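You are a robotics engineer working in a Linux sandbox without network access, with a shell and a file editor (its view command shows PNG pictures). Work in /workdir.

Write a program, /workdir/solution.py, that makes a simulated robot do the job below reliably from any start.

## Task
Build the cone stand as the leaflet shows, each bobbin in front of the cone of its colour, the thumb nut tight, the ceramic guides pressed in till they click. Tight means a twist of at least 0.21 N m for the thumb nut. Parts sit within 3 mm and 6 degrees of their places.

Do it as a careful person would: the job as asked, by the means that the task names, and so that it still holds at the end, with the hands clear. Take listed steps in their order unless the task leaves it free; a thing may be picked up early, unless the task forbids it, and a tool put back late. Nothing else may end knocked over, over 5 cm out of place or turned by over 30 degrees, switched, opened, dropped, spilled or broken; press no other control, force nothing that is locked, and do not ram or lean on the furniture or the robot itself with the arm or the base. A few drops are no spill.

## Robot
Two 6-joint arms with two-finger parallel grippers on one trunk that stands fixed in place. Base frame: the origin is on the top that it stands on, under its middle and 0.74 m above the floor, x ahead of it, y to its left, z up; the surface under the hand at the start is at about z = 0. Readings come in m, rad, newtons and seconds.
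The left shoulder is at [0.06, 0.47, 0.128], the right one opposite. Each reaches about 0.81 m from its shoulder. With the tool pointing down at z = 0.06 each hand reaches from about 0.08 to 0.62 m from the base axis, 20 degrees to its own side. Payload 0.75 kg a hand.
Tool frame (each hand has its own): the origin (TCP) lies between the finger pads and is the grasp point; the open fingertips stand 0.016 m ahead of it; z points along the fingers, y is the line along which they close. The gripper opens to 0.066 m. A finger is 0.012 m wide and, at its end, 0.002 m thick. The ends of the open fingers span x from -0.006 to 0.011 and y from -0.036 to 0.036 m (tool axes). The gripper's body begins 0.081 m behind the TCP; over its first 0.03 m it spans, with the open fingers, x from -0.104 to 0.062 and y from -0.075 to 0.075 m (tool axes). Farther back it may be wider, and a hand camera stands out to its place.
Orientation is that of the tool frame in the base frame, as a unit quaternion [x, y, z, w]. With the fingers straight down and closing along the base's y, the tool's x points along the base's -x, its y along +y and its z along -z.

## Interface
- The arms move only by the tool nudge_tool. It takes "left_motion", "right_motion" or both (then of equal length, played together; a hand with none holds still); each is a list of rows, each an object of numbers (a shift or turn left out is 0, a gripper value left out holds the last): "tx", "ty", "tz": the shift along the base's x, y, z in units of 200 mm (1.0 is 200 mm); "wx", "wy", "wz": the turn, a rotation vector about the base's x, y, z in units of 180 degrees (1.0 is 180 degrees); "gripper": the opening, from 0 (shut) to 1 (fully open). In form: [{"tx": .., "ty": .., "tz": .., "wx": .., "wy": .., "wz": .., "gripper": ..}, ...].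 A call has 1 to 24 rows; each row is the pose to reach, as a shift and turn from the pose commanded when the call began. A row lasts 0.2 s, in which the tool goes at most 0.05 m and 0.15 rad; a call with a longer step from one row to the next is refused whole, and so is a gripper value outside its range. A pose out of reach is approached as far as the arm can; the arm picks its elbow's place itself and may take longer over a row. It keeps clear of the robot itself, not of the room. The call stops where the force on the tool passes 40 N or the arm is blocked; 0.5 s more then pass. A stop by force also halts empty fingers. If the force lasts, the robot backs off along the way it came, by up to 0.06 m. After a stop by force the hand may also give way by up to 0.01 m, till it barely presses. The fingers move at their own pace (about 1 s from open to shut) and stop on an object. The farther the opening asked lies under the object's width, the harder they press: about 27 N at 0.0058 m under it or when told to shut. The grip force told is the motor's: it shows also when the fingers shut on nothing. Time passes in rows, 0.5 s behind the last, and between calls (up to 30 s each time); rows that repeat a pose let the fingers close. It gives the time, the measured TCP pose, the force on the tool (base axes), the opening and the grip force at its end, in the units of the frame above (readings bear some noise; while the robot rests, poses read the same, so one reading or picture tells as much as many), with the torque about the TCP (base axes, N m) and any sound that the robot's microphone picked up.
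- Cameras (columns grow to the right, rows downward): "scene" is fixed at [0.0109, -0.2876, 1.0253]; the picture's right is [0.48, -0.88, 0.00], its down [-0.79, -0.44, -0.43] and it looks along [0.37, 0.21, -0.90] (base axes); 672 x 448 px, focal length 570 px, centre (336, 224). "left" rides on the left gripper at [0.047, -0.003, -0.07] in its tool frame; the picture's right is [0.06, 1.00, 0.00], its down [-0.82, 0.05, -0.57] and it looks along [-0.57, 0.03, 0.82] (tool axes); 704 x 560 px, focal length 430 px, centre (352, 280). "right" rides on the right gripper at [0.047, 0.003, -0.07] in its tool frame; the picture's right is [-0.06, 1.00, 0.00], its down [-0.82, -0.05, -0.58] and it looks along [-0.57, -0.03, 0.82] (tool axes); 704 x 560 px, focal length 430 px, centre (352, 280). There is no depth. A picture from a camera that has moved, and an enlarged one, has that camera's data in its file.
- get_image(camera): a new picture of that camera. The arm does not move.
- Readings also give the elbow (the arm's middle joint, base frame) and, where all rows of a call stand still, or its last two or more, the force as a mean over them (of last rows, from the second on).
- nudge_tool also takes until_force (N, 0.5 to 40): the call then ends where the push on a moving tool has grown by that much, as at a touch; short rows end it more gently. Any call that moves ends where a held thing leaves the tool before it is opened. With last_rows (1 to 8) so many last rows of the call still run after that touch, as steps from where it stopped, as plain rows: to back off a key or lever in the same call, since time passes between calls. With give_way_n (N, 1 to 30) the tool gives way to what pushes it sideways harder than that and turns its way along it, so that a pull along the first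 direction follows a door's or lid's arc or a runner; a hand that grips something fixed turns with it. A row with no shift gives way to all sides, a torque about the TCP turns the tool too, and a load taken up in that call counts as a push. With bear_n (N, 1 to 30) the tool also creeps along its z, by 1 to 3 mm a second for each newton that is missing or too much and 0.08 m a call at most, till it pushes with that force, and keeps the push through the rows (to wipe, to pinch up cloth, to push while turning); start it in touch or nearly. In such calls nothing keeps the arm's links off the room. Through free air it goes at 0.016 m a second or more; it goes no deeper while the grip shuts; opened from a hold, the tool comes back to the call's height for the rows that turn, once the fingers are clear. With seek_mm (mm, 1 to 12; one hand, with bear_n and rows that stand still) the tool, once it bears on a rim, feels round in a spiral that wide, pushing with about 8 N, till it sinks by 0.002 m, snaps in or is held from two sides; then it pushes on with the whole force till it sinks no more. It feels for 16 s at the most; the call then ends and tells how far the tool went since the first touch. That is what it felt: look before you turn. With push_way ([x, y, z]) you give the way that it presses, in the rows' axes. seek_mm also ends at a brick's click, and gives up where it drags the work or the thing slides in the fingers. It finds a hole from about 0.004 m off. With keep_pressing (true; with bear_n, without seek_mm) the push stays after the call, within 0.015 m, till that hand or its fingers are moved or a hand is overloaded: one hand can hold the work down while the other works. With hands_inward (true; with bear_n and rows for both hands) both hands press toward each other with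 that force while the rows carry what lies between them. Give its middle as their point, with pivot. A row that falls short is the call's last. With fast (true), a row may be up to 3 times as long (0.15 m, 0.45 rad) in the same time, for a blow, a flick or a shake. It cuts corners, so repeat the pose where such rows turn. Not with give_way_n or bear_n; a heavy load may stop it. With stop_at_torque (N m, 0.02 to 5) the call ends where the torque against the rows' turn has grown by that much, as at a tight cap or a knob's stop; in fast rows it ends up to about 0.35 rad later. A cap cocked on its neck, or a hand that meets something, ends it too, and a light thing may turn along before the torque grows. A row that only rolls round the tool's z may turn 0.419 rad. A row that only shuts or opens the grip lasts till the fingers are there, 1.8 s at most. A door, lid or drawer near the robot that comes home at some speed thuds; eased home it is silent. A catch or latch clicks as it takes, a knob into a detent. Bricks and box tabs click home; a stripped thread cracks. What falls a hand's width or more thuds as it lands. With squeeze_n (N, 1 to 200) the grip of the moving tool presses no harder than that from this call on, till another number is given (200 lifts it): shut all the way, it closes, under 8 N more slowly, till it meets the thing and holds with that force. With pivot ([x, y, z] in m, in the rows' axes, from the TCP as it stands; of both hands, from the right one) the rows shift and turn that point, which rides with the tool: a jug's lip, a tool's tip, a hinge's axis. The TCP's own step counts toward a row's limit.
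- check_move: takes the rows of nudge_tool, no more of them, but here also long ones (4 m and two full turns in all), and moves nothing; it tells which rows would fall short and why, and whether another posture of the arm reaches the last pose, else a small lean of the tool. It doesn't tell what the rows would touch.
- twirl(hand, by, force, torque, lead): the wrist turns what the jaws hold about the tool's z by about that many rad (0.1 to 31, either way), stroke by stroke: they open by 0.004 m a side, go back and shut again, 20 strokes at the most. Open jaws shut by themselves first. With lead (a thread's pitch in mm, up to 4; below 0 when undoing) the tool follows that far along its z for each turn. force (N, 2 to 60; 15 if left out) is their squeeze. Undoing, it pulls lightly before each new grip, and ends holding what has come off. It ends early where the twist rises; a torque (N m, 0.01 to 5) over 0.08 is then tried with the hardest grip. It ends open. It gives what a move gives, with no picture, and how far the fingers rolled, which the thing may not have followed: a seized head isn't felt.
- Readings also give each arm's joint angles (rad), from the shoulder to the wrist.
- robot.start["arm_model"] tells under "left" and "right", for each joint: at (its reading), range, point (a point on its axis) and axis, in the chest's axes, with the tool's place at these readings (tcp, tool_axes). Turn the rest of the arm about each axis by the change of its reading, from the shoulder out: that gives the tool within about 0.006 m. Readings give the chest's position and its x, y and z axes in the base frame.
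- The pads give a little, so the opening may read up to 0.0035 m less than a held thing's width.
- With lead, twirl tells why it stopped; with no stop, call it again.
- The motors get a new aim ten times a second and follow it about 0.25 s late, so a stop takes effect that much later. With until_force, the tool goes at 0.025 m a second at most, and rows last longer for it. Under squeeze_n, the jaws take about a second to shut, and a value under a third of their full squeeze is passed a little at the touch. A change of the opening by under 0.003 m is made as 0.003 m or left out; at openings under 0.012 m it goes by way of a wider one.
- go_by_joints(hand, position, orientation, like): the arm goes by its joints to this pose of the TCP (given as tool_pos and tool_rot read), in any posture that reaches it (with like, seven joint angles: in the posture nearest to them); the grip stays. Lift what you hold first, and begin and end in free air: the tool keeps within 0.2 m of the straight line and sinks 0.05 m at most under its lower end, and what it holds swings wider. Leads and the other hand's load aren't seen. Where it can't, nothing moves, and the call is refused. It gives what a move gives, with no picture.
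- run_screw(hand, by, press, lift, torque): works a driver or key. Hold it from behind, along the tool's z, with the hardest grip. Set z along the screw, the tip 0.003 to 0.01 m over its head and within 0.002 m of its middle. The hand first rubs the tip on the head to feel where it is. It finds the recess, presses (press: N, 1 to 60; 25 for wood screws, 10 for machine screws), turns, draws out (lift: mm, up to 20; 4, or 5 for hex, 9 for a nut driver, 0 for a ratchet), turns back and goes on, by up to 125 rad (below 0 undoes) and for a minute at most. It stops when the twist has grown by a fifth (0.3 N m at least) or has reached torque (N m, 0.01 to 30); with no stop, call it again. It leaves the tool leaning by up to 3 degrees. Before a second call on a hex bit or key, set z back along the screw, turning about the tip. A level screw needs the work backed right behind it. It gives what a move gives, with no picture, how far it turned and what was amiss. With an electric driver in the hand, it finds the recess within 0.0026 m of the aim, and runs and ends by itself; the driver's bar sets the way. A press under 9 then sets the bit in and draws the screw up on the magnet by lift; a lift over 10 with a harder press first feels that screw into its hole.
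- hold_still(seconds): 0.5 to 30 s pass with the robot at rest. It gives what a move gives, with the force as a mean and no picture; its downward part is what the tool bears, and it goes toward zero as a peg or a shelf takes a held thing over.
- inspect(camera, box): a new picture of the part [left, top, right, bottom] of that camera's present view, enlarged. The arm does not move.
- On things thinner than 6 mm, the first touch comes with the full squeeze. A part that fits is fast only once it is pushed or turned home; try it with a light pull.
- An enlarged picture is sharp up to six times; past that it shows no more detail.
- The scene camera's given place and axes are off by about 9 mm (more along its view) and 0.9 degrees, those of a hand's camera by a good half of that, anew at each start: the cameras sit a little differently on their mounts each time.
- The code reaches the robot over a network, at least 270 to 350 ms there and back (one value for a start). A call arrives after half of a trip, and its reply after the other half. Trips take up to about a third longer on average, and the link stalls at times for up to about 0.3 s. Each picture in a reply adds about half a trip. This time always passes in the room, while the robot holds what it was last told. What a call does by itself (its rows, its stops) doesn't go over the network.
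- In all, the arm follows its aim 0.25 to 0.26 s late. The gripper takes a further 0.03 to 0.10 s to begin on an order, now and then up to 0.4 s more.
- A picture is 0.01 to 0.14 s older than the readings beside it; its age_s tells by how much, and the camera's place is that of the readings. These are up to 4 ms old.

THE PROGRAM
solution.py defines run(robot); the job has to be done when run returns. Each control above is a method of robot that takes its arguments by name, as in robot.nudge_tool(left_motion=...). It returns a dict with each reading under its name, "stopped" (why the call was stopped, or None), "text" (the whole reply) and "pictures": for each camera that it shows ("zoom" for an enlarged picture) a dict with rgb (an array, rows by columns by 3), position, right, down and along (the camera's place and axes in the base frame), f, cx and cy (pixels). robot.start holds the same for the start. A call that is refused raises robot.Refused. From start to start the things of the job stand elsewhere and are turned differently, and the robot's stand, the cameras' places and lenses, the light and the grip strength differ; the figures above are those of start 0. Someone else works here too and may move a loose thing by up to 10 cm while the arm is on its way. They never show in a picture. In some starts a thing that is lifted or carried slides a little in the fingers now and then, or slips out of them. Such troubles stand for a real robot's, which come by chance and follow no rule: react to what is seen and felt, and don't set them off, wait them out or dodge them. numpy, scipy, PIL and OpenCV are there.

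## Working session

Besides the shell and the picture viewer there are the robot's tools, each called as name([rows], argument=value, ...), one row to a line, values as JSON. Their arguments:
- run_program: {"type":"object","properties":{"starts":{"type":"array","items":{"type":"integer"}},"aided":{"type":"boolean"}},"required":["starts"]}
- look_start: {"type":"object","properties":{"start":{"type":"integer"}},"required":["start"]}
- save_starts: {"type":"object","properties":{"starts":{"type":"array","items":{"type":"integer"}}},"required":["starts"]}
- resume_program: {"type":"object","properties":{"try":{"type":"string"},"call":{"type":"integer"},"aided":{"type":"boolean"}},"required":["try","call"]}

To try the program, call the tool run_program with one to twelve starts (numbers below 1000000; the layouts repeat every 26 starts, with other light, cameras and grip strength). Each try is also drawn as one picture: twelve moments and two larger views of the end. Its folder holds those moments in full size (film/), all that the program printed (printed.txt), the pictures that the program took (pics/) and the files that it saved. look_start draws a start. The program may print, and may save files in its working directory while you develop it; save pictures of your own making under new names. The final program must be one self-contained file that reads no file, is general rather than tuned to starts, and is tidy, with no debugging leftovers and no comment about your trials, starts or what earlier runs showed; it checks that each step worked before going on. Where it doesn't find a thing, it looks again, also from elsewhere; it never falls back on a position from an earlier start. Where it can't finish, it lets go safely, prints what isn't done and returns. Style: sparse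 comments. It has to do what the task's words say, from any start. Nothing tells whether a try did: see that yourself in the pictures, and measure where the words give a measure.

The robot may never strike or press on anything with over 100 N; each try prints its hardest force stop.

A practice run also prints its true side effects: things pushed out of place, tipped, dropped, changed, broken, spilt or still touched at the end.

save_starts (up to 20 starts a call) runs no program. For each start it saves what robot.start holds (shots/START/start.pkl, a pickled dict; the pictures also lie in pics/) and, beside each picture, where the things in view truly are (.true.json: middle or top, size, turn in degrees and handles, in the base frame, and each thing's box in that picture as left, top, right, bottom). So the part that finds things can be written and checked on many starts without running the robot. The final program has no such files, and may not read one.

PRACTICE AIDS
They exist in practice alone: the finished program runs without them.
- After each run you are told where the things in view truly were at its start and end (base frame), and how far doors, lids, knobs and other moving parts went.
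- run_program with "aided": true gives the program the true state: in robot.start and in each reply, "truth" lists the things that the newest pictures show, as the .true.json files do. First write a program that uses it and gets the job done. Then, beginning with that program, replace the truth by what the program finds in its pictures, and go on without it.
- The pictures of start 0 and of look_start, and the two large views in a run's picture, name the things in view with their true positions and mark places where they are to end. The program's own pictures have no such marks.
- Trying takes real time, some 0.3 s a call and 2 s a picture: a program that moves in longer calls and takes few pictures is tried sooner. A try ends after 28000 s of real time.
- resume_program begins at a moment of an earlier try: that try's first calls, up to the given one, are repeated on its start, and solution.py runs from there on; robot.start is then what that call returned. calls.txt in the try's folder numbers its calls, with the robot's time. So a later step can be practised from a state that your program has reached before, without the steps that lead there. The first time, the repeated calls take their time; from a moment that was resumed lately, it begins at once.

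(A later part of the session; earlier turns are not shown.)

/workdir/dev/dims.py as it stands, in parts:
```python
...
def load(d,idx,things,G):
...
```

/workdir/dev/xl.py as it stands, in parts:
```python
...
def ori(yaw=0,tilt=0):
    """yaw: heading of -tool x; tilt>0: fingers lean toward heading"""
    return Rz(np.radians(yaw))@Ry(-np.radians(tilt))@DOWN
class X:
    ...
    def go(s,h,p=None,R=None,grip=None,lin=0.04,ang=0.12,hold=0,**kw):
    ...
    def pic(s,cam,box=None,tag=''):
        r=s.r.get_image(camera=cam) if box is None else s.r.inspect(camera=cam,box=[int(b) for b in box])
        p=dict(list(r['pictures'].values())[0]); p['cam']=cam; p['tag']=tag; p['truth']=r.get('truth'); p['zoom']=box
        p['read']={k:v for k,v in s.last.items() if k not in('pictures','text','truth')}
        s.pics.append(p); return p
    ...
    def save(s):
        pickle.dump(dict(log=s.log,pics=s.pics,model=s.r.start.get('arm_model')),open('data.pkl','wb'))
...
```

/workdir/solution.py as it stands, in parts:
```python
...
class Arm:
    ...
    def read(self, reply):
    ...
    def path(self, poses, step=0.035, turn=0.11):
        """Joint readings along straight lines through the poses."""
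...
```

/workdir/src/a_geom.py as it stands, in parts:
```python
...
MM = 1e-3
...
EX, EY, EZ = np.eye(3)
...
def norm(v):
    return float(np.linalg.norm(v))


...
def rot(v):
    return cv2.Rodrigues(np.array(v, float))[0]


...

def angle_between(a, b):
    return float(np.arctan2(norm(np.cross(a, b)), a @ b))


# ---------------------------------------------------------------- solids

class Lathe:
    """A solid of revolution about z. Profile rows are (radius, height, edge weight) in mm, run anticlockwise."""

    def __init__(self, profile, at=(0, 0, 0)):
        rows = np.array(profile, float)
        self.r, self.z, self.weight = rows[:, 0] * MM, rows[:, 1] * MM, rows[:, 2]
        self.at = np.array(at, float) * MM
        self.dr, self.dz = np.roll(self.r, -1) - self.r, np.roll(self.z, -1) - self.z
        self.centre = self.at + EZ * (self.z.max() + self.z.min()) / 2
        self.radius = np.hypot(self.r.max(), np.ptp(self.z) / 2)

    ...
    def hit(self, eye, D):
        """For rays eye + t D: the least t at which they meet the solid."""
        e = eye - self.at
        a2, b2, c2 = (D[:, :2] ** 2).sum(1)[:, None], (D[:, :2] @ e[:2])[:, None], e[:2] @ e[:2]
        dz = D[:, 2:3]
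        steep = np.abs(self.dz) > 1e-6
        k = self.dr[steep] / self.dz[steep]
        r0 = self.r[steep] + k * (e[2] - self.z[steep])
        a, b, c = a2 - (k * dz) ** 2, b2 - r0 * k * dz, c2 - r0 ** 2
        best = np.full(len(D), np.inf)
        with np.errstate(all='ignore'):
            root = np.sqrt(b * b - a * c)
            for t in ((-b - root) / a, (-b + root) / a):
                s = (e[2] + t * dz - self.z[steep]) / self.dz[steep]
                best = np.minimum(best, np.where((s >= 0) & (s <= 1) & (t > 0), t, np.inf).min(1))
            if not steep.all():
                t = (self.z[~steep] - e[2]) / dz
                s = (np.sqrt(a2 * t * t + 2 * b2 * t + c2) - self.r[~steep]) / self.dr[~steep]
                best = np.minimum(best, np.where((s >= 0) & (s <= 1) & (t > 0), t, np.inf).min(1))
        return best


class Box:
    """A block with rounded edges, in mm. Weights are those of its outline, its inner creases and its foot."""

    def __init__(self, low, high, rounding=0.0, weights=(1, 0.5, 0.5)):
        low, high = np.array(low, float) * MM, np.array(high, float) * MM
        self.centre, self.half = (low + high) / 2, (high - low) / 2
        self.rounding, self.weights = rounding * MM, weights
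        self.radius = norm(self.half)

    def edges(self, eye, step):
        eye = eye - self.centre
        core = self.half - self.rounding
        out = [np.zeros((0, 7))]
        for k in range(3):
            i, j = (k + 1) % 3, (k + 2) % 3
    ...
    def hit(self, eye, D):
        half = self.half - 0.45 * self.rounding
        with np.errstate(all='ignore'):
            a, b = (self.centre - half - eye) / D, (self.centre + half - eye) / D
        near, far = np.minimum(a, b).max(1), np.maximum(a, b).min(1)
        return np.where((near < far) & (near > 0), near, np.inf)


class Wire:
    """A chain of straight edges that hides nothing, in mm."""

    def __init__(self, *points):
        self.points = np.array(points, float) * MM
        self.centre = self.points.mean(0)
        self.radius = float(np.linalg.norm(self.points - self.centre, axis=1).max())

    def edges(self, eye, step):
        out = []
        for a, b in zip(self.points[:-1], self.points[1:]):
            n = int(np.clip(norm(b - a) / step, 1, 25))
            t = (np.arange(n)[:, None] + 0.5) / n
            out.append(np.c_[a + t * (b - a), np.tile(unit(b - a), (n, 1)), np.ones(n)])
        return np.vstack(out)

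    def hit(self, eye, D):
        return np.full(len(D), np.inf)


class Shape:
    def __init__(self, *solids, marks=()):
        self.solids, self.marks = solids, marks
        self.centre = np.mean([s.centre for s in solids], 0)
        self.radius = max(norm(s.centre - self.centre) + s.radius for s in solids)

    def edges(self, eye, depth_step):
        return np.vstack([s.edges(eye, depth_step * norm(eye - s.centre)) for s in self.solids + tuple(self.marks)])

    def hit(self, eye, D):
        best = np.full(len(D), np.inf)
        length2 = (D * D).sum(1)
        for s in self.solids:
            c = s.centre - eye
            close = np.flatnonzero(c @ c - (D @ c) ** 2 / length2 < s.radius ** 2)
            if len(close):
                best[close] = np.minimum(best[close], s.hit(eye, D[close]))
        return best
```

View /workdir/start0/pics/000_scene.png

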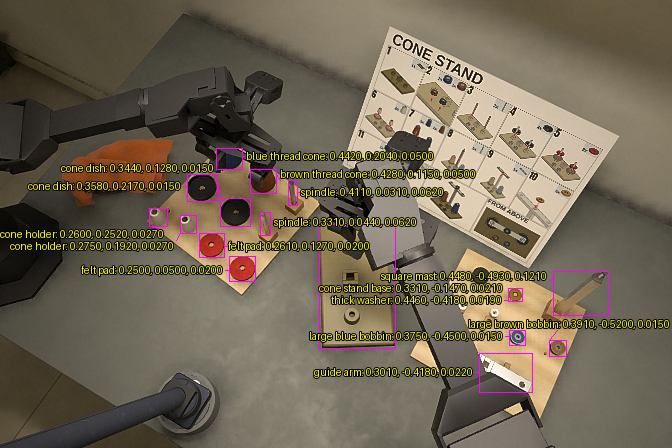

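```bash
cd /workdir && ls start0 start0/pics shots/0 shots/0/pics pics | head -50; cat dev/t4.py dev/t3.py dev/dims.py; cat shots/0/pics/*scene*.true.json | head -c 3500
```

```text
pics:

shots/0:
pics
start.pkl

shots/0/pics:
000_left.json
000_left.png
000_left.true.json
000_right.json
000_right.png
000_right.true.json
000_scene.json
000_scene.png
000_scene.true.json

start0:
pics

start0/pics:
000_left.json
000_left.png
000_right.json
000_right.png
000_scene.json
000_scene.png
import sys; sys.path.insert(0,'/workdir/dev')
from xl import *
from scipy.optimize import least_squares
np.set_printoptions(linewidth=200,suppress=True,precision=2)
D=pickle.load(open('v/cal.pkl','rb'))
def grav(K,q):
    T,J,o=K.fk(q,True)
    ms=[(0.8,(o[1][0]+o[2][0])/2,1),(0.7,(o[2][0]+o[4][0])/2,2),(0.9,o[4][0]*.55+T[:3,3]*.45,4)]
    return np.array([sum(np.cross(c-p,[0,0,-9.81*m])@a for m,c,l in ms if l>=j) for j,(p,a) in enumerate(o)])
for s,d in D.items():
  for h in('right','left'):
    K=Kin(d['model'][h]); rec=[r for r in d['rec'] if r['h']==h]
    rec=[r for i,r in enumerate(rec) if r['tag']=='cal' or i%3==0]
    C=np.mean([inv(Tread(r['read'],h))@r['Tread'] for r in rec if r['tag']=='cal'],0); C=pose(C[:3,3],Rot.from_matrix(C[:3,:3]).as_matrix())
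    Q=[K.ik(r['Tread']@inv(C),qread(r['read'],h)) for r in rec]; Gs=[grav(K,q) for q in Q]
    if s==0: print(C,np.array(Gs).mean(0))
    for mode in (0,1):
        def res(x,raw=False):
            o=[]
            for r,q,g in zip(rec,Q,Gs):
                T=K.fk(q+x[:6]*DEG+mode*x[12:18]*DEG*g)@shifted(C,np.r_[x[6:9]*MM,x[9:12]*DEG])
                k=18+3*('BR'.find(r['a'])%2); A=shifted(r['A'],np.array([x[k]*MM,x[k+1]*MM,0,0,0,x[k+2]*DEG]))
                e=gap(A@inv(r['A'])@r['T'],T)
                if raw: o.append(np.r_[e[:3]/MM,e[3:]/DEG])
                else: o.append(np.linalg.solve(np.linalg.cholesky(r['cov']+np.diag([.2e-3]*3+[.05*DEG]*3)**2),e))
            if raw: return np.array(o)
            return np.r_[np.concatenate(o),x[:6]/2,x[6:9]/4,x[9:12]/.5,x[12:18]/1,x[18:]/np.array([.5,.5,.4]*2)]
        x=least_squares(res,np.zeros(24)).x
        print(s,h,mode,'chi',np.mean(res(x)**2).round(2),'rms',res(x,True).std(0),'q',x[:6],'cam',x[6:12],'c',x[12:18][[1,2,3,4]],'A',x[18:])
exec(open('/workdir/dev/dims.py').read()); sys.path.insert(0,'/workdir/dev')
from xl import Kin,qread,Tread
np.set_printoptions(linewidth=200,suppress=True)
S=shapes(G)
L=flat_pose(0,0,0,-9*DEG); L[:3,3]=np.array([.331,.044,0])-apply(L,[-.005,-.09,0])
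R=flat_pose(0,0,0,-2*DEG); R[:3,3]=np.array([.448,-.493,0])-apply(R,[.075,-.07,0])
th={'L':[['ltray',L]]+[[k,L@flat_pose(x*MM,y*MM,z*MM)] for k,x,y,z in [('spindle',-5,-90,9),('spindle',75,-90,9),('cone',80,-5,9),('cone',80,85,9),('dish',-5,-5,9),('dish',-5,85,9),('felt',-87,-96,17),('felt',-87,-18,17),('holder',-83,48,9)]],
'R':[['rtray',R],['mast',R@flat_pose(.075,-.07,.009)],['washer',R@flat_pose(.07,.005,.017)],['nut',R@flat_pose(.07,.075,.009)],['bobbin',R@flat_pose(0,-.03,.009)],['arm',R@flat_pose(-.075,0,.017,-90*DEG)]],
'B':[['base',flat_pose(.331,-.147,0,31*DEG)]]}
out={}
for s in (0,26,52):
    d=pickle.load(open(f'runs/006_start{s}/data.pkl','rb')); rec=[]; n=0
    for p in d['pics']:
        if p['tag'] not in('cal','stair'): continue
        h=p['cam']; K=Kin(d['model'][h])
        if p['tag']=='cal': n+=1
        a='L' if h=='left' else 'B' if n<=10 else 'R'
        v=View(p); v.blocked=darkmask(v); T0=v.T.copy()
        F=Fit(v,[Body(S[k],T) for k,T in th[a]],spread_of(10,3)).solve(); g=gap(v.T,T0)
        rec.append(dict(h=h,a=a,tag=p['tag'],Tread=T0,T=v.T.copy(),cov=F.camera_cov(),score=F.score,read=p['read'],A=th[a][0][1]))
        if s==26: print(a,p['tag'],round(F.score,2),np.round(g[:3]/MM,1),np.round(g[3:]/DEG,2),np.round(np.sqrt(np.diag(F.camera_cov()))[:3]/MM,1),qread(p['read'],h))
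    out[s]=dict(rec=rec,model=d['model'],log=d['log'])
pickle.dump(out,open('v/cal.pkl','wb'))
exec(open('/workdir/dev/vis.py').read()); exec(open('/workdir/dev/geo0.py').read())
from scipy.spatial import cKDTree
def bundle(views,things,G,free,widths=(3,2.5,2,1.5,1,1,.8,.8),sig=3.):
    """views: list of View; things: list of [kind,T,spread]"""
    G0=dict(G); nv=len(views)
    for width in widths:
        S=shapes(G); Sd=[shapes({**G,k:G[k]+1e-3}) for k in free]
        nb=np.cumsum([0]+[t[2].shape[1] for t in things])
        N=6*nv+nb[-1]+len(free); H=np.eye(N); b=np.zeros(N); H[-len(free):,-len(free):]=np.eye(len(free))/sig**2
        b[-len(free):]=[(G0[k]-G[k])/sig**2 for k in free]
        sc=[]
        for vi,v in enumerate(views):
            B=[Body(S[k],T,sp) for k,T,sp in things]
            F=Fit(v,B,spread_of(10,3)); F.sample(5)
            if len(F.P)<10: continue
            uv,n,J=F.linearise(); A=np.einsum('ni,nik->nk',n,J)
            Ap=np.zeros((len(uv),len(free)))
            for i in np.unique(F.owner):
                rows=np.flatnonzero(F.owner==i); eye=apply(inv(B[i].T),v.T[:3,3]); e=B[i].shape.edges(eye,5/v.f)
                idx=cKDTree(e[:,:3]).query(F.local[rows])[1]
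                for j,s in enumerate(Sd):
                    e2=s[things[i][0]].edges(eye,5/v.f)
                    if e2.shape==e.shape and np.abs(e2-e).max()>0:
                        Ap[rows,j]=((v.project(apply(B[i].T,e2[idx,:3]))-v.project(apply(B[i].T,e[idx,:3])))*n[rows]).sum(1)/1e-3
            wd=width*(v.f/430)**.7
            off,st=v.edges_across(uv,n,np.ceil(2.5*wd+1)); like=st**2/(1+(off/(1.3*wd))**2)**2; k=like.argmax(1); r=np.arange(len(k))
            w=F.weight*like[r,k]; AA=np.zeros((len(uv),N)); AA[:,6*vi:6*vi+6]=A[:,:6]; AA[:,6*nv:6*nv+nb[-1]]=A[:,6:]; AA[:,-len(free):]=Ap
            H+=(AA.T*w)@AA; b+=AA.T@(w*off[r,k]); sc.append(np.mean(np.abs(off[r,k])<1))
        x=np.linalg.solve(H,b)*1.0
        for vi,v in enumerate(views): v.T=shifted(v.T,spread_of(10,3)@x[6*vi:6*vi+6])
        for i,t in enumerate(things): t[1]=shifted(t[1],t[2]@x[6*nv+nb[i]:6*nv+nb[i+1]])
        for k,dx in zip(free,x[-len(free):]): G[k]+=dx
    sd=np.sqrt(np.diag(np.linalg.inv(H)))[-len(free):]
    print(np.round(sc,2)); print({k:f'{G[k]:.2f}~{s:.2f}' for k,s in zip(free,sd)})
def load(d,idx,things,G):
    views=[]; S=shapes(G)
    for i in idx:
        p=d['pics'][i]; v=View(p)
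        if p['zoom'] is None:
            v.blocked=darkmask(v); T0=v.T.copy(); F=Fit(v,[Body(S[k],T) for k,T,sp in things],spread_of(10,3)).solve(); corr=v.T@inv(T0); full=v
        else:
            v.T=corr@v.T; s=full.f/v.f; M=np.array([[s,0,full.c[0]-v.c[0]*s],[0,s,full.c[1]-v.c[1]*s]])
            v.blocked=cv2.warpAffine(full.blocked.astype(np.uint8),M,(v.w,v.h),flags=cv2.WARP_INVERSE_MAP)>0
        views.append(v)
    return views
def show(views,things,G,nc=2):
    S=shapes(G); ims=[]
    for v in views:
        B=[Body(S[k],T) for k,T,sp in things]; F=Fit(v,B,spread_of(.01,.01)).refine((1,)); ims.append(overlay(v,B,1,F))
    montage(ims,nc)
{"time_s": 0.0, "things": [{"name": "cone stand base", "centre": [0.331, -0.147, 0.021], "size": [0.24, 0.13, 0.042], "yaw": 31.0, "tilt": 0, "foot_top_z": [0.0, 0.042], "box": [319, 224, 395, 348]}, {"name": "square mast", "centre": [0.448, -0.493, 0.121], "size": [0.014, 0.014, 0.225], "yaw": -92.0, "tilt": 0, "foot_top_z": [0.009, 0.234], "box": [553, 271, 608, 315]}, {"name": "spindle", "centre": [0.331, 0.044, 0.062], "size": [0.01, 0.01, 0.105], "yaw": 81.0, "tilt": 0, "foot_top_z": [0.009, 0.114], "box": [260, 212, 270, 235]}, {"name": "cone dish", "centre": [0.358, 0.217, 0.015], "size": [0.058, 0.058, 0.011], "yaw": 81.0, "tilt": 0, "foot_top_z": [0.009, 0.02], "box": [187, 174, 217, 201]}, {"name": "felt pad", "centre": [0.261, 0.127, 0.02], "size": [0.048, 0.048, 0.006], "yaw": 81.0, "tilt": 0, "foot_top_z": [0.017, 0.023], "box": [199, 233, 224, 257]}, {"name": "cone holder", "centre": [0.26, 0.252, 0.027], "size": [0.028, 0.028, 0.036], "yaw": 110.0, "tilt": 0, "foot_top_z": [0.009, 0.045], "box": [149, 208, 167, 226]}, {"name": "brown thread cone", "centre": [0.428, 0.115, 0.05], "size": [0.05, 0.05, 0.082], "yaw":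 81.0, "tilt": 0, "foot_top_z": [0.009, 0.091], "box": [250, 169, 276, 193]}, {"name": "large brown bobbin", "centre": [0.391, -0.52, 0.015], "size": [0.026, 0.026, 0.011], "yaw": 176.0, "tilt": 0, "foot_top_z": [0.009, 0.02], "box": [549, 340, 566, 356]}, {"name": "spindle", "centre": [0.411, 0.031, 0.062], "size": [0.01, 0.01, 0.105], "yaw": 81.0, "tilt": 0, "foot_top_z": [0.009, 0.114], "box": [288, 180, 297, 205]}, {"name": "cone dish", "centre": [0.344, 0.128, 0.015], "size": [0.058, 0.058, 0.011], "yaw": 81.0, "tilt": 0, "foot_top_z": [0.009, 0.02], "box": [220, 198, 250, 226]}, {"name": "felt pad", "centre": [0.25, 0.05, 0.02], "size": [0.048, 0.048, 0.006], "yaw": 81.0, "tilt": 0, "foot_top_z": [0.017, 0.023], "box": [229, 256, 255, 281]}, {"name": "cone holder", "centre": [0.275, 0.192, 0.027], "size": [0.028, 0.028, 0.036], "yaw": 81.0, "tilt": 0, "foot_top_z": [0.009, 0.045], "box": [180, 215, 196, 233]}, {"name": "blue thread cone", "centre": [0.442, 0.204, 0.05], "size": [0.05, 0.05, 0.082], "yaw": 81.0, "tilt": 0, "foot_top_z": [0.009, 0.091], "box": [216, 148, 242, 169]}, {"name": "large blue bobbin", "centre": [0.375, -0.45, 0.015], "size": [0.026, 0.026, 0.011], "yaw": 88.0, "tilt": 0, "foot_top_z": [0.009, 0.02], "box": [509, 330, 525, 345]}, {"name": "guide arm", "centre": [0.301, -0.418, 0.022], "size": [0.164, 0.024, 0.009], "yaw": -92.0, "tilt": 0, "foot_top_z": [0.017, 0.026], "box": [479, 353, 532, 392]}, {"name": "thick washer", "centre": [0.446, -0.418, 0.019], "size": [0.024, 0.024, 0.004], "yaw": 88.0, "tilt": 0, "foot_top_z": [0.017, 0.021], "box": [508, 288, 522, 301]}]}
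```

```bash
cd /workdir && cat dev/mont.py && python3 dev/mont.py 005_start0 0,3,9,12,18,21 2
```

```text
import sys,pickle,cv2,numpy as np
d=pickle.load(open(sys.argv[1]+'/data.pkl','rb'))
idx=[int(i) for i in sys.argv[2].split(',')]
nc=int(sys.argv[3]) if len(sys.argv)>3 else 2
g=float(sys.argv[4]) if len(sys.argv)>4 else 1
ims=[]
for i in idx:
    p=d['pics'][i]; im=p['rgb'][:,:,::-1]
    if p['cam']!='scene': im=im[::-1,::-1]
    im=(255*(im/255.)**g).astype(np.uint8)
    c=np.zeros((560,704,3),np.uint8); c[:im.shape[0],:im.shape[1]]=im[:560,:704]
    cv2.putText(c,f"{i} {p['tag']}",(5,20),0,.6,(0,255,0),1); ims.append(c)
while len(ims)%nc: ims.append(ims[0]*0)
cv2.imwrite('v/a.png',np.vstack([np.hstack(ims[i:i+nc]) for i in range(0,len(ims),nc)]))Traceback (most recent call last):
  File "/workdir/dev/mont.py", line 2, in <module>
    d=pickle.load(open(sys.argv[1]+'/data.pkl','rb'))
                  ~~~~^^^^^^^^^^^^^^^^^^^^^^^^^^^^^^
FileNotFoundError: [Errno 2] No such file or directory: '005_start0/data.pkl'
```

View /workdir/v/a.png

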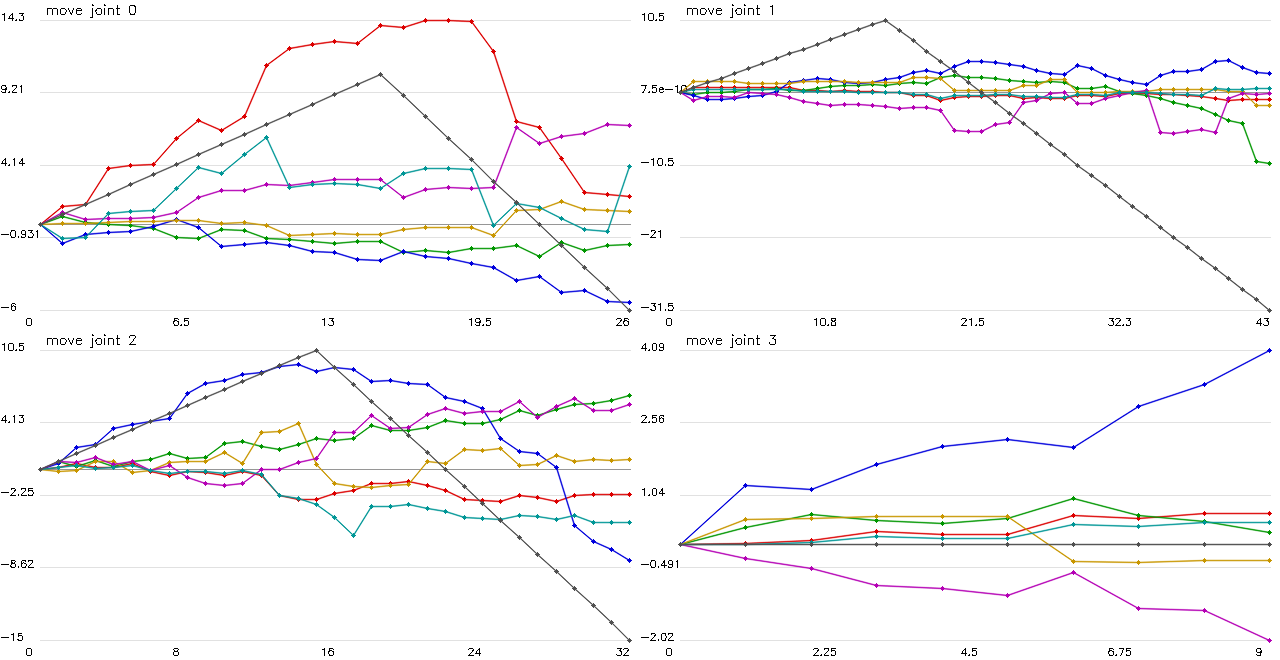

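```bash
cd /workdir && python3 dev/mont.py runs/005_start0 0,3,9,12,18,21 2
```

```text
(no output)
```

View /workdir/v/a.png

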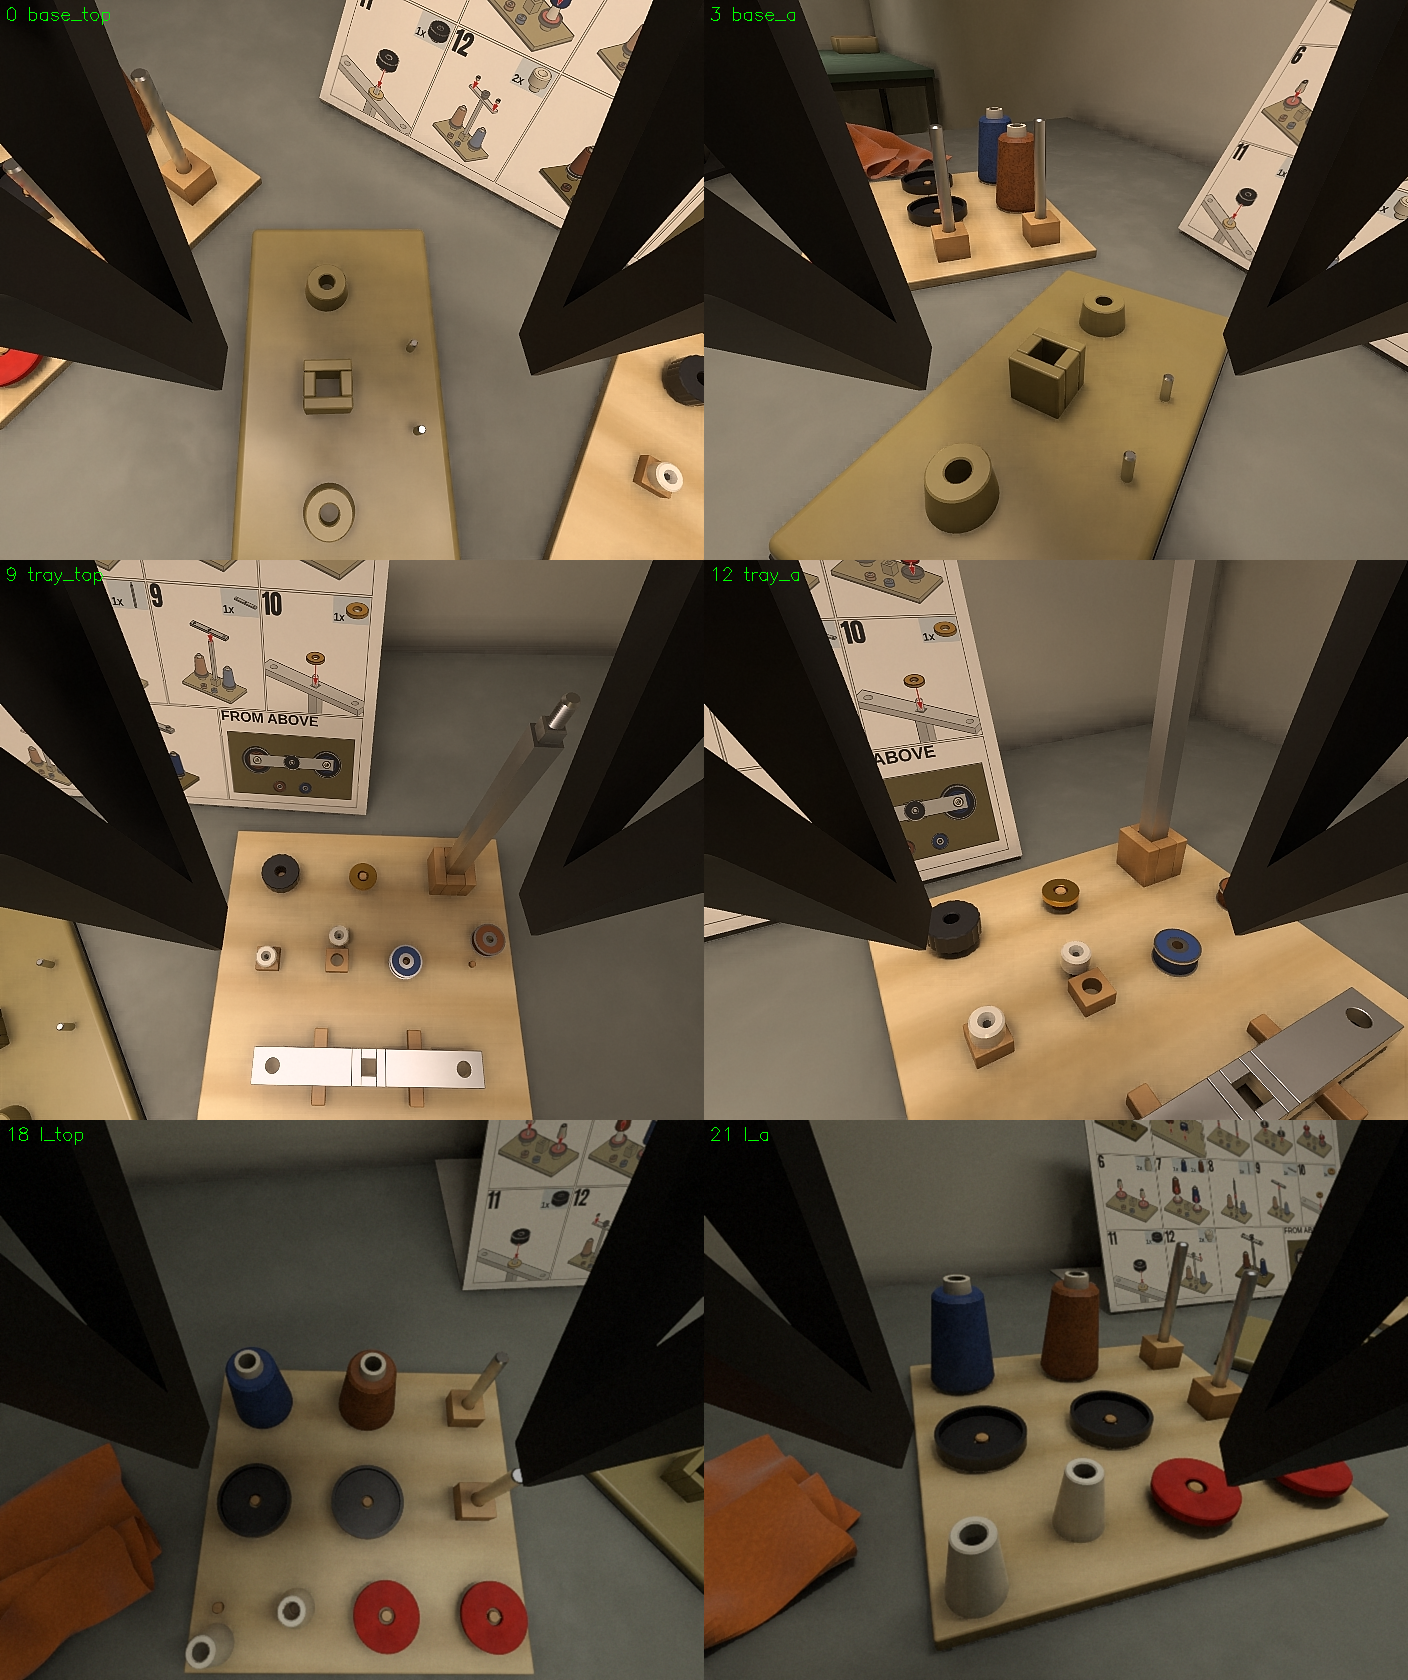

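```bash
cd /workdir && cat > dev/t7.py <<'EOF'
import pickle,json,glob,numpy as np
np.set_printoptions(suppress=True,linewidth=200,precision=3)
names=set()
for s in range(26):
    st=pickle.load(open(f'shots/{s}/start.pkl','rb')); T={}
    for f in glob.glob(f'shots/{s}/pics/*.true.json'):
        for t in json.load(open(f))['things']: T[t['name']]=t; names.add(t['name'])
    g=lambda n:(T[n]['centre'][:2]+[T[n]['yaw']]) if n in T else None
    print(s,np.array(st['left_tool_pos']),np.array(st['right_tool_pos']),'base',g('cone stand base'),'mast',g('square mast'),np.array(st['pictures']['scene']['position']))
print(names); print(st['arm_model']['left']['range'])
EOF
python3 dev/t7.py
```

```text
0 [0.346 0.077 0.214] [ 0.303 -0.182  0.29 ] base [0.331, -0.147, 31.0] mast [0.448, -0.493, -92.0] [ 0.011 -0.288  1.025]
1 [0.327 0.138 0.215] [ 0.315 -0.163  0.239] base [0.346, -0.155, -151.0] mast [0.457, -0.477, -85.0] [-0.108 -0.658  0.774]
2 [0.345 0.236 0.216] [ 0.349 -0.058  0.214] base [0.367, -0.016, 22.0] mast [0.439, -0.385, -96.0] [-0.121 -0.593  1.196]
3 [0.327 0.137 0.215] [ 0.322 -0.149  0.256] base [0.403, -0.11, -95.0] mast [0.445, -0.459, -90.0] [-0.255  0.471  0.66 ]
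4 [0.335 0.116 0.248] [ 0.304 -0.182  0.286] base [0.37, -0.153, 44.0] mast [0.444, -0.5, -93.0] [ 0.128 -0.206  1.041]
5 [0.332 0.124 0.215] [ 0.32  -0.15   0.215] base [0.357, -0.152, 6.0] mast [0.424, -0.476, -91.0] [ 0.125 -0.207  1.023]
6 [0.379 0.179 0.215] [ 0.336 -0.11   0.214] base [0.337, -0.045, 20.0] mast [0.449, -0.396, -90.0] [ 0.057 -0.133  1.048]
7 [0.343 0.089 0.214] [ 0.319 -0.153  0.253] base [0.341, -0.158, 93.0] mast [0.422, -0.505, -94.0] [ 0.073 -0.154  1.042]
8 [0.337 0.11  0.214] [ 0.329 -0.129  0.214] base [0.318, -0.109, -89.0] mast [0.428, -0.453, -94.0] [-0.011 -0.567  0.863]
9 [0.374 0.189 0.215] [ 0.346 -0.075  0.214] base [0.341, -0.068, -92.0] mast [0.435, -0.4, -90.0] [ 0.037 -0.589  0.824]
10 [0.343 0.089 0.215] [ 0.313 -0.165  0.259] base [0.321, -0.152, -99.0] mast [0.449, -0.509, -91.0] [-0.135 -0.612  0.802]
11 [0.335 0.115 0.215] [ 0.369 -0.196  0.216] base [0.35, -0.132, 9.0] mast [0.435, -0.492, -82.0] [-0.217 -0.588  0.78 ]
12 [0.347 0.072 0.215] [ 0.364 -0.261  0.252] base [0.361, -0.199, 173.0] mast [0.449, -0.505, -89.0] [0.142 0.725 0.41 ]
13 [0.361 0.211 0.215] [ 0.332 -0.123  0.215] base [0.37, -0.066, -178.0] mast [0.436, -0.397, -93.0] [ 0.067 -0.209  1.024]
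14 [0.315 0.276 0.309] [ 0.353 -0.032  0.213] base [0.31, -0.004, 51.0] mast [0.435, -0.35, -90.0] [0.101 0.019 1.057]
15 [0.37  0.195 0.216] [ 0.331 -0.128  0.215] base [0.314, -0.116, -23.0] mast [0.453, -0.441, -69.0] [-0.16   0.511  0.626]
16 [0.324 0.143 0.216] [ 0.335 -0.115  0.258] base [0.319, -0.08, -156.0] mast [0.429, -0.401, -87.0] [ 0.084 -0.167  1.051]
17 [0.313 0.167 0.276] [ 0.276 -0.089  0.274] base [0.313, -0.063, -54.0] mast [0.435, -0.4, -90.0] [ 0.07  -0.143  1.028]
18 [0.37  0.194 0.215] [ 0.322 -0.148  0.215] base [0.363, -0.111, 180.0] mast [0.436, -0.39, -79.0] [-0.081  0.459  0.828]
19 [0.335 0.115 0.255] [ 0.324 -0.144  0.214] base [0.325, -0.089, -96.0] mast [0.431, -0.433, -85.0] [-0.294  0.55   0.531]
20 [0.366 0.203 0.215] [ 0.336 -0.11   0.215] base [0.394, -0.05, -57.0] mast [0.465, -0.399, -84.0] [-0.265  0.494  0.663]
21 [0.295 0.197 0.279] [ 0.286 -0.047  0.253] base [0.33, -0.055, 112.0] mast [0.44, -0.412, -89.0] [-0.217  0.406  0.786]
22 [0.362 0.256 0.256] [ 0.348 -0.069  0.242] base [0.324, 0.0, -162.0] mast [0.438, -0.343, -85.0] [0.099 0.002 1.051]
23 [0.361 0.212 0.216] [ 0.285 -0.055  0.272] base [0.314, -0.057, -46.0] mast [0.435, -0.4, -90.0] [-0.072 -0.     0.659]
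24 [0.345 0.082 0.214] [ 0.297 -0.192  0.264] base [0.362, -0.158, 160.0] mast [0.465, -0.477, -86.0] [ 0.076 -0.334  1.014]
25 [0.336 0.112 0.215] [ 0.301 -0.186  0.283] base [0.385, -0.152, -175.0] mast [0.433, -0.504, -87.0] [-0.22   0.427  0.641]
{'brown thread cone', 'felt pad', 'thick washer', 'large brown bobbin', 'cone dish', 'thumb nut', 'guide arm', 'cone holder', 'square mast', 'blue thread cone', 'cone stand base', 'large blue bobbin', 'spindle'}
[[-3.05433, 3.05433], [-1.81514, 1.22173], [0.0, 0.0], [0.03491, 3.10669], [-3.05433, 3.05433], [-1.8326, 2.19911], [-3.05433, 3.05433]]
```

```bash
cd /workdir && mkdir -p old && cp src/*.py old/ && python3 - <<'EOF'
s=open('src/a_geom.py').read()
s=s.replace('''def angle_between(a, b):
    return float(np.arctan2(norm(np.cross(a, b)), a @ b))
''','''def angle_between(a, b):
    return float(np.arctan2(norm(np.cross(a, b)), a @ b))


def cross_matrix(v):
    return np.array([[0, -v[2], v[1]], [v[2], 0, -v[0]], [-v[1], v[0], 0]])


def hand_axes(heading, tilt=0.0):
    """Fingers down, the camera looking towards the heading; a tilt swings the fingers that way too."""
    return rot(EZ * heading) @ rot(-EY * tilt) @ np.diag([-1.0, 1, -1])


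def spaced(low, high, step):
    return np.linspace(low, high, int(np.ceil(abs(high - low) / step - 1e-9)) + 1)
''')
s=s.replace('''                best = np.minimum(best, np.where((s >= 0) & (s <= 1) & (t > 0), t, np.inf).min(1))
        return best


class Box:''','''                best = np.minimum(best, np.where((s >= 0) & (s <= 1) & (t > 0), t, np.inf).min(1))
        return best

    def distance(self, P):
        """From the outer wall and the ends; the bore counts as solid."""
        P = P - self.at
        r, z = np.hypot(P[:, 0], P[:, 1]), P[:, 2]
        top = self.z.argmax() + 1
        side = r - np.interp(z, self.z[1:top], self.r[1:top])
        ends = np.maximum(self.z.min() - z, z - self.z.max())
        return np.hypot(np.maximum(side, 0), np.maximum(ends, 0)) + np.minimum(np.maximum(side, ends), 0)

    def skin(self, step):
        out = []
        for r, z, dr, dz in zip(self.r, self.z, self.dr, self.dz):
            for t in spaced(0, 1, step / max(np.hypot(dr, dz), 1e-6))[:-1]:
                a = spaced(0, 2 * np.pi, step / max(r + dr * t, step))[:-1]
                out.append(np.c_[np.cos(a), np.sin(a), 0 * a] * (r + dr * t) + EZ * (z + dz * t))
        return np.vstack(out) + self.at


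class Box:''')
s=s.replace('''        return np.where((near < far) & (near > 0), near, np.inf)
''','''        return np.where((near < far) & (near > 0), near, np.inf)

    def distance(self, P):
        d = np.abs(P - self.centre) - self.half
        return np.linalg.norm(np.maximum(d, 0), axis=1) + np.minimum(d.max(1), 0)

    def skin(self, step):
        P = np.stack(np.meshgrid(*[spaced(-h, h, step) for h in self.half]), -1).reshape(-1, 3)
        return P[(np.abs(P) > self.half - 1e-9).any(1)] + self.centre
''')
s=s.replace('''        return np.vstack(out)

    def hit(self, eye, D):
        return np.full(len(D), np.inf)
''','''        return np.vstack(out)
''')
s=s.replace('"""A chain of straight edges that hides nothing, in mm."""','"""A chain of straight edges, in mm."""')
s=s.replace('''        self.centre = self.points.mean(0)
        self.radius = float(np.linalg.norm(self.points - self.centre, axis=1).max())
''','''        self.centre = self.points.mean(0)
''')
s=s[:s.index('class Shape:')]+'''class Shape:
    """Solids, and marks that show as edges but hide nothing."""

    def __init__(self, *solids, marks=()):
        self.solids, self.marks = solids, tuple(marks)
        self.skin = np.vstack([s.skin(7 * MM) for s in solids]) if solids else np.zeros((1, 3))
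        self.low, self.high = self.skin.min(0), self.skin.max(0)
        self.centre = (self.low + self.high) / 2
        self.radius = float(np.linalg.norm(self.skin - self.centre, axis=1).max()) + MM

    def edges(self, eye, depth_step):
        return np.vstack([s.edges(eye, depth_step * norm(eye - s.centre)) for s in self.solids + self.marks])

    def hit(self, eye, D):
        best = np.full(len(D), np.inf)
        length2 = (D * D).sum(1)
        for s in self.solids:
            c = s.centre - eye
            close = np.flatnonzero(c @ c - (D @ c) ** 2 / length2 < s.radius ** 2)
            if len(close):
                best[close] = np.minimum(best[close], s.hit(eye, D[close]))
        return best

    def distance(self, P):
        return np.min([s.distance(P) for s in self.solids], 0)
'''
open('src/a_geom.py','w').write(s)
EOF
cat > dev/e2.py <<'EOF'
import sys; sys.path.insert(0,'/workdir/dev')
from xl import *
def run(robot):
    x=X(robot)
    x.pics.append({**robot.start['pictures']['left'],'cam':'left','tag':'start','zoom':None,'truth':robot.start.get('truth'),'read':{k:v for k,v in robot.start.items() if k not in('pictures','text','truth')}})
    x.pics.append({**robot.start['pictures']['right'],'cam':'right','tag':'start','zoom':None,'truth':None,'read':x.pics[0]['read']})
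    x.go('left',[.2,.33,.28],ori(0,0),lin=.049,ang=.14)
    for p,y,t in [((.26,-.1,.26),0,0),((.22,-.16,.22),20,20),((.27,-.36,.28),0,0),((.2,-.28,.2),-25,25),((.22,-.46,.17),35,15)]:
        x.go('right',p,ori(y,t),lin=.049,ang=.14,hold=2); x.pic('right',tag='R')
    for p,y,t in [((.26,.2,.27),0,0),((.2,.12,.22),25,20),((.22,.33,.2),-40,15),((.24,.05,.22),-45,25),((.24,.36,.25),0,0)]:
        x.go('left',p,ori(y,t),lin=.049,ang=.14,hold=2); x.pic('left',tag='L')
    x.pic('scene',tag='scene')
    x.save()
EOF
cp dev/e2.py solution.py
```

```text
(no output)
```

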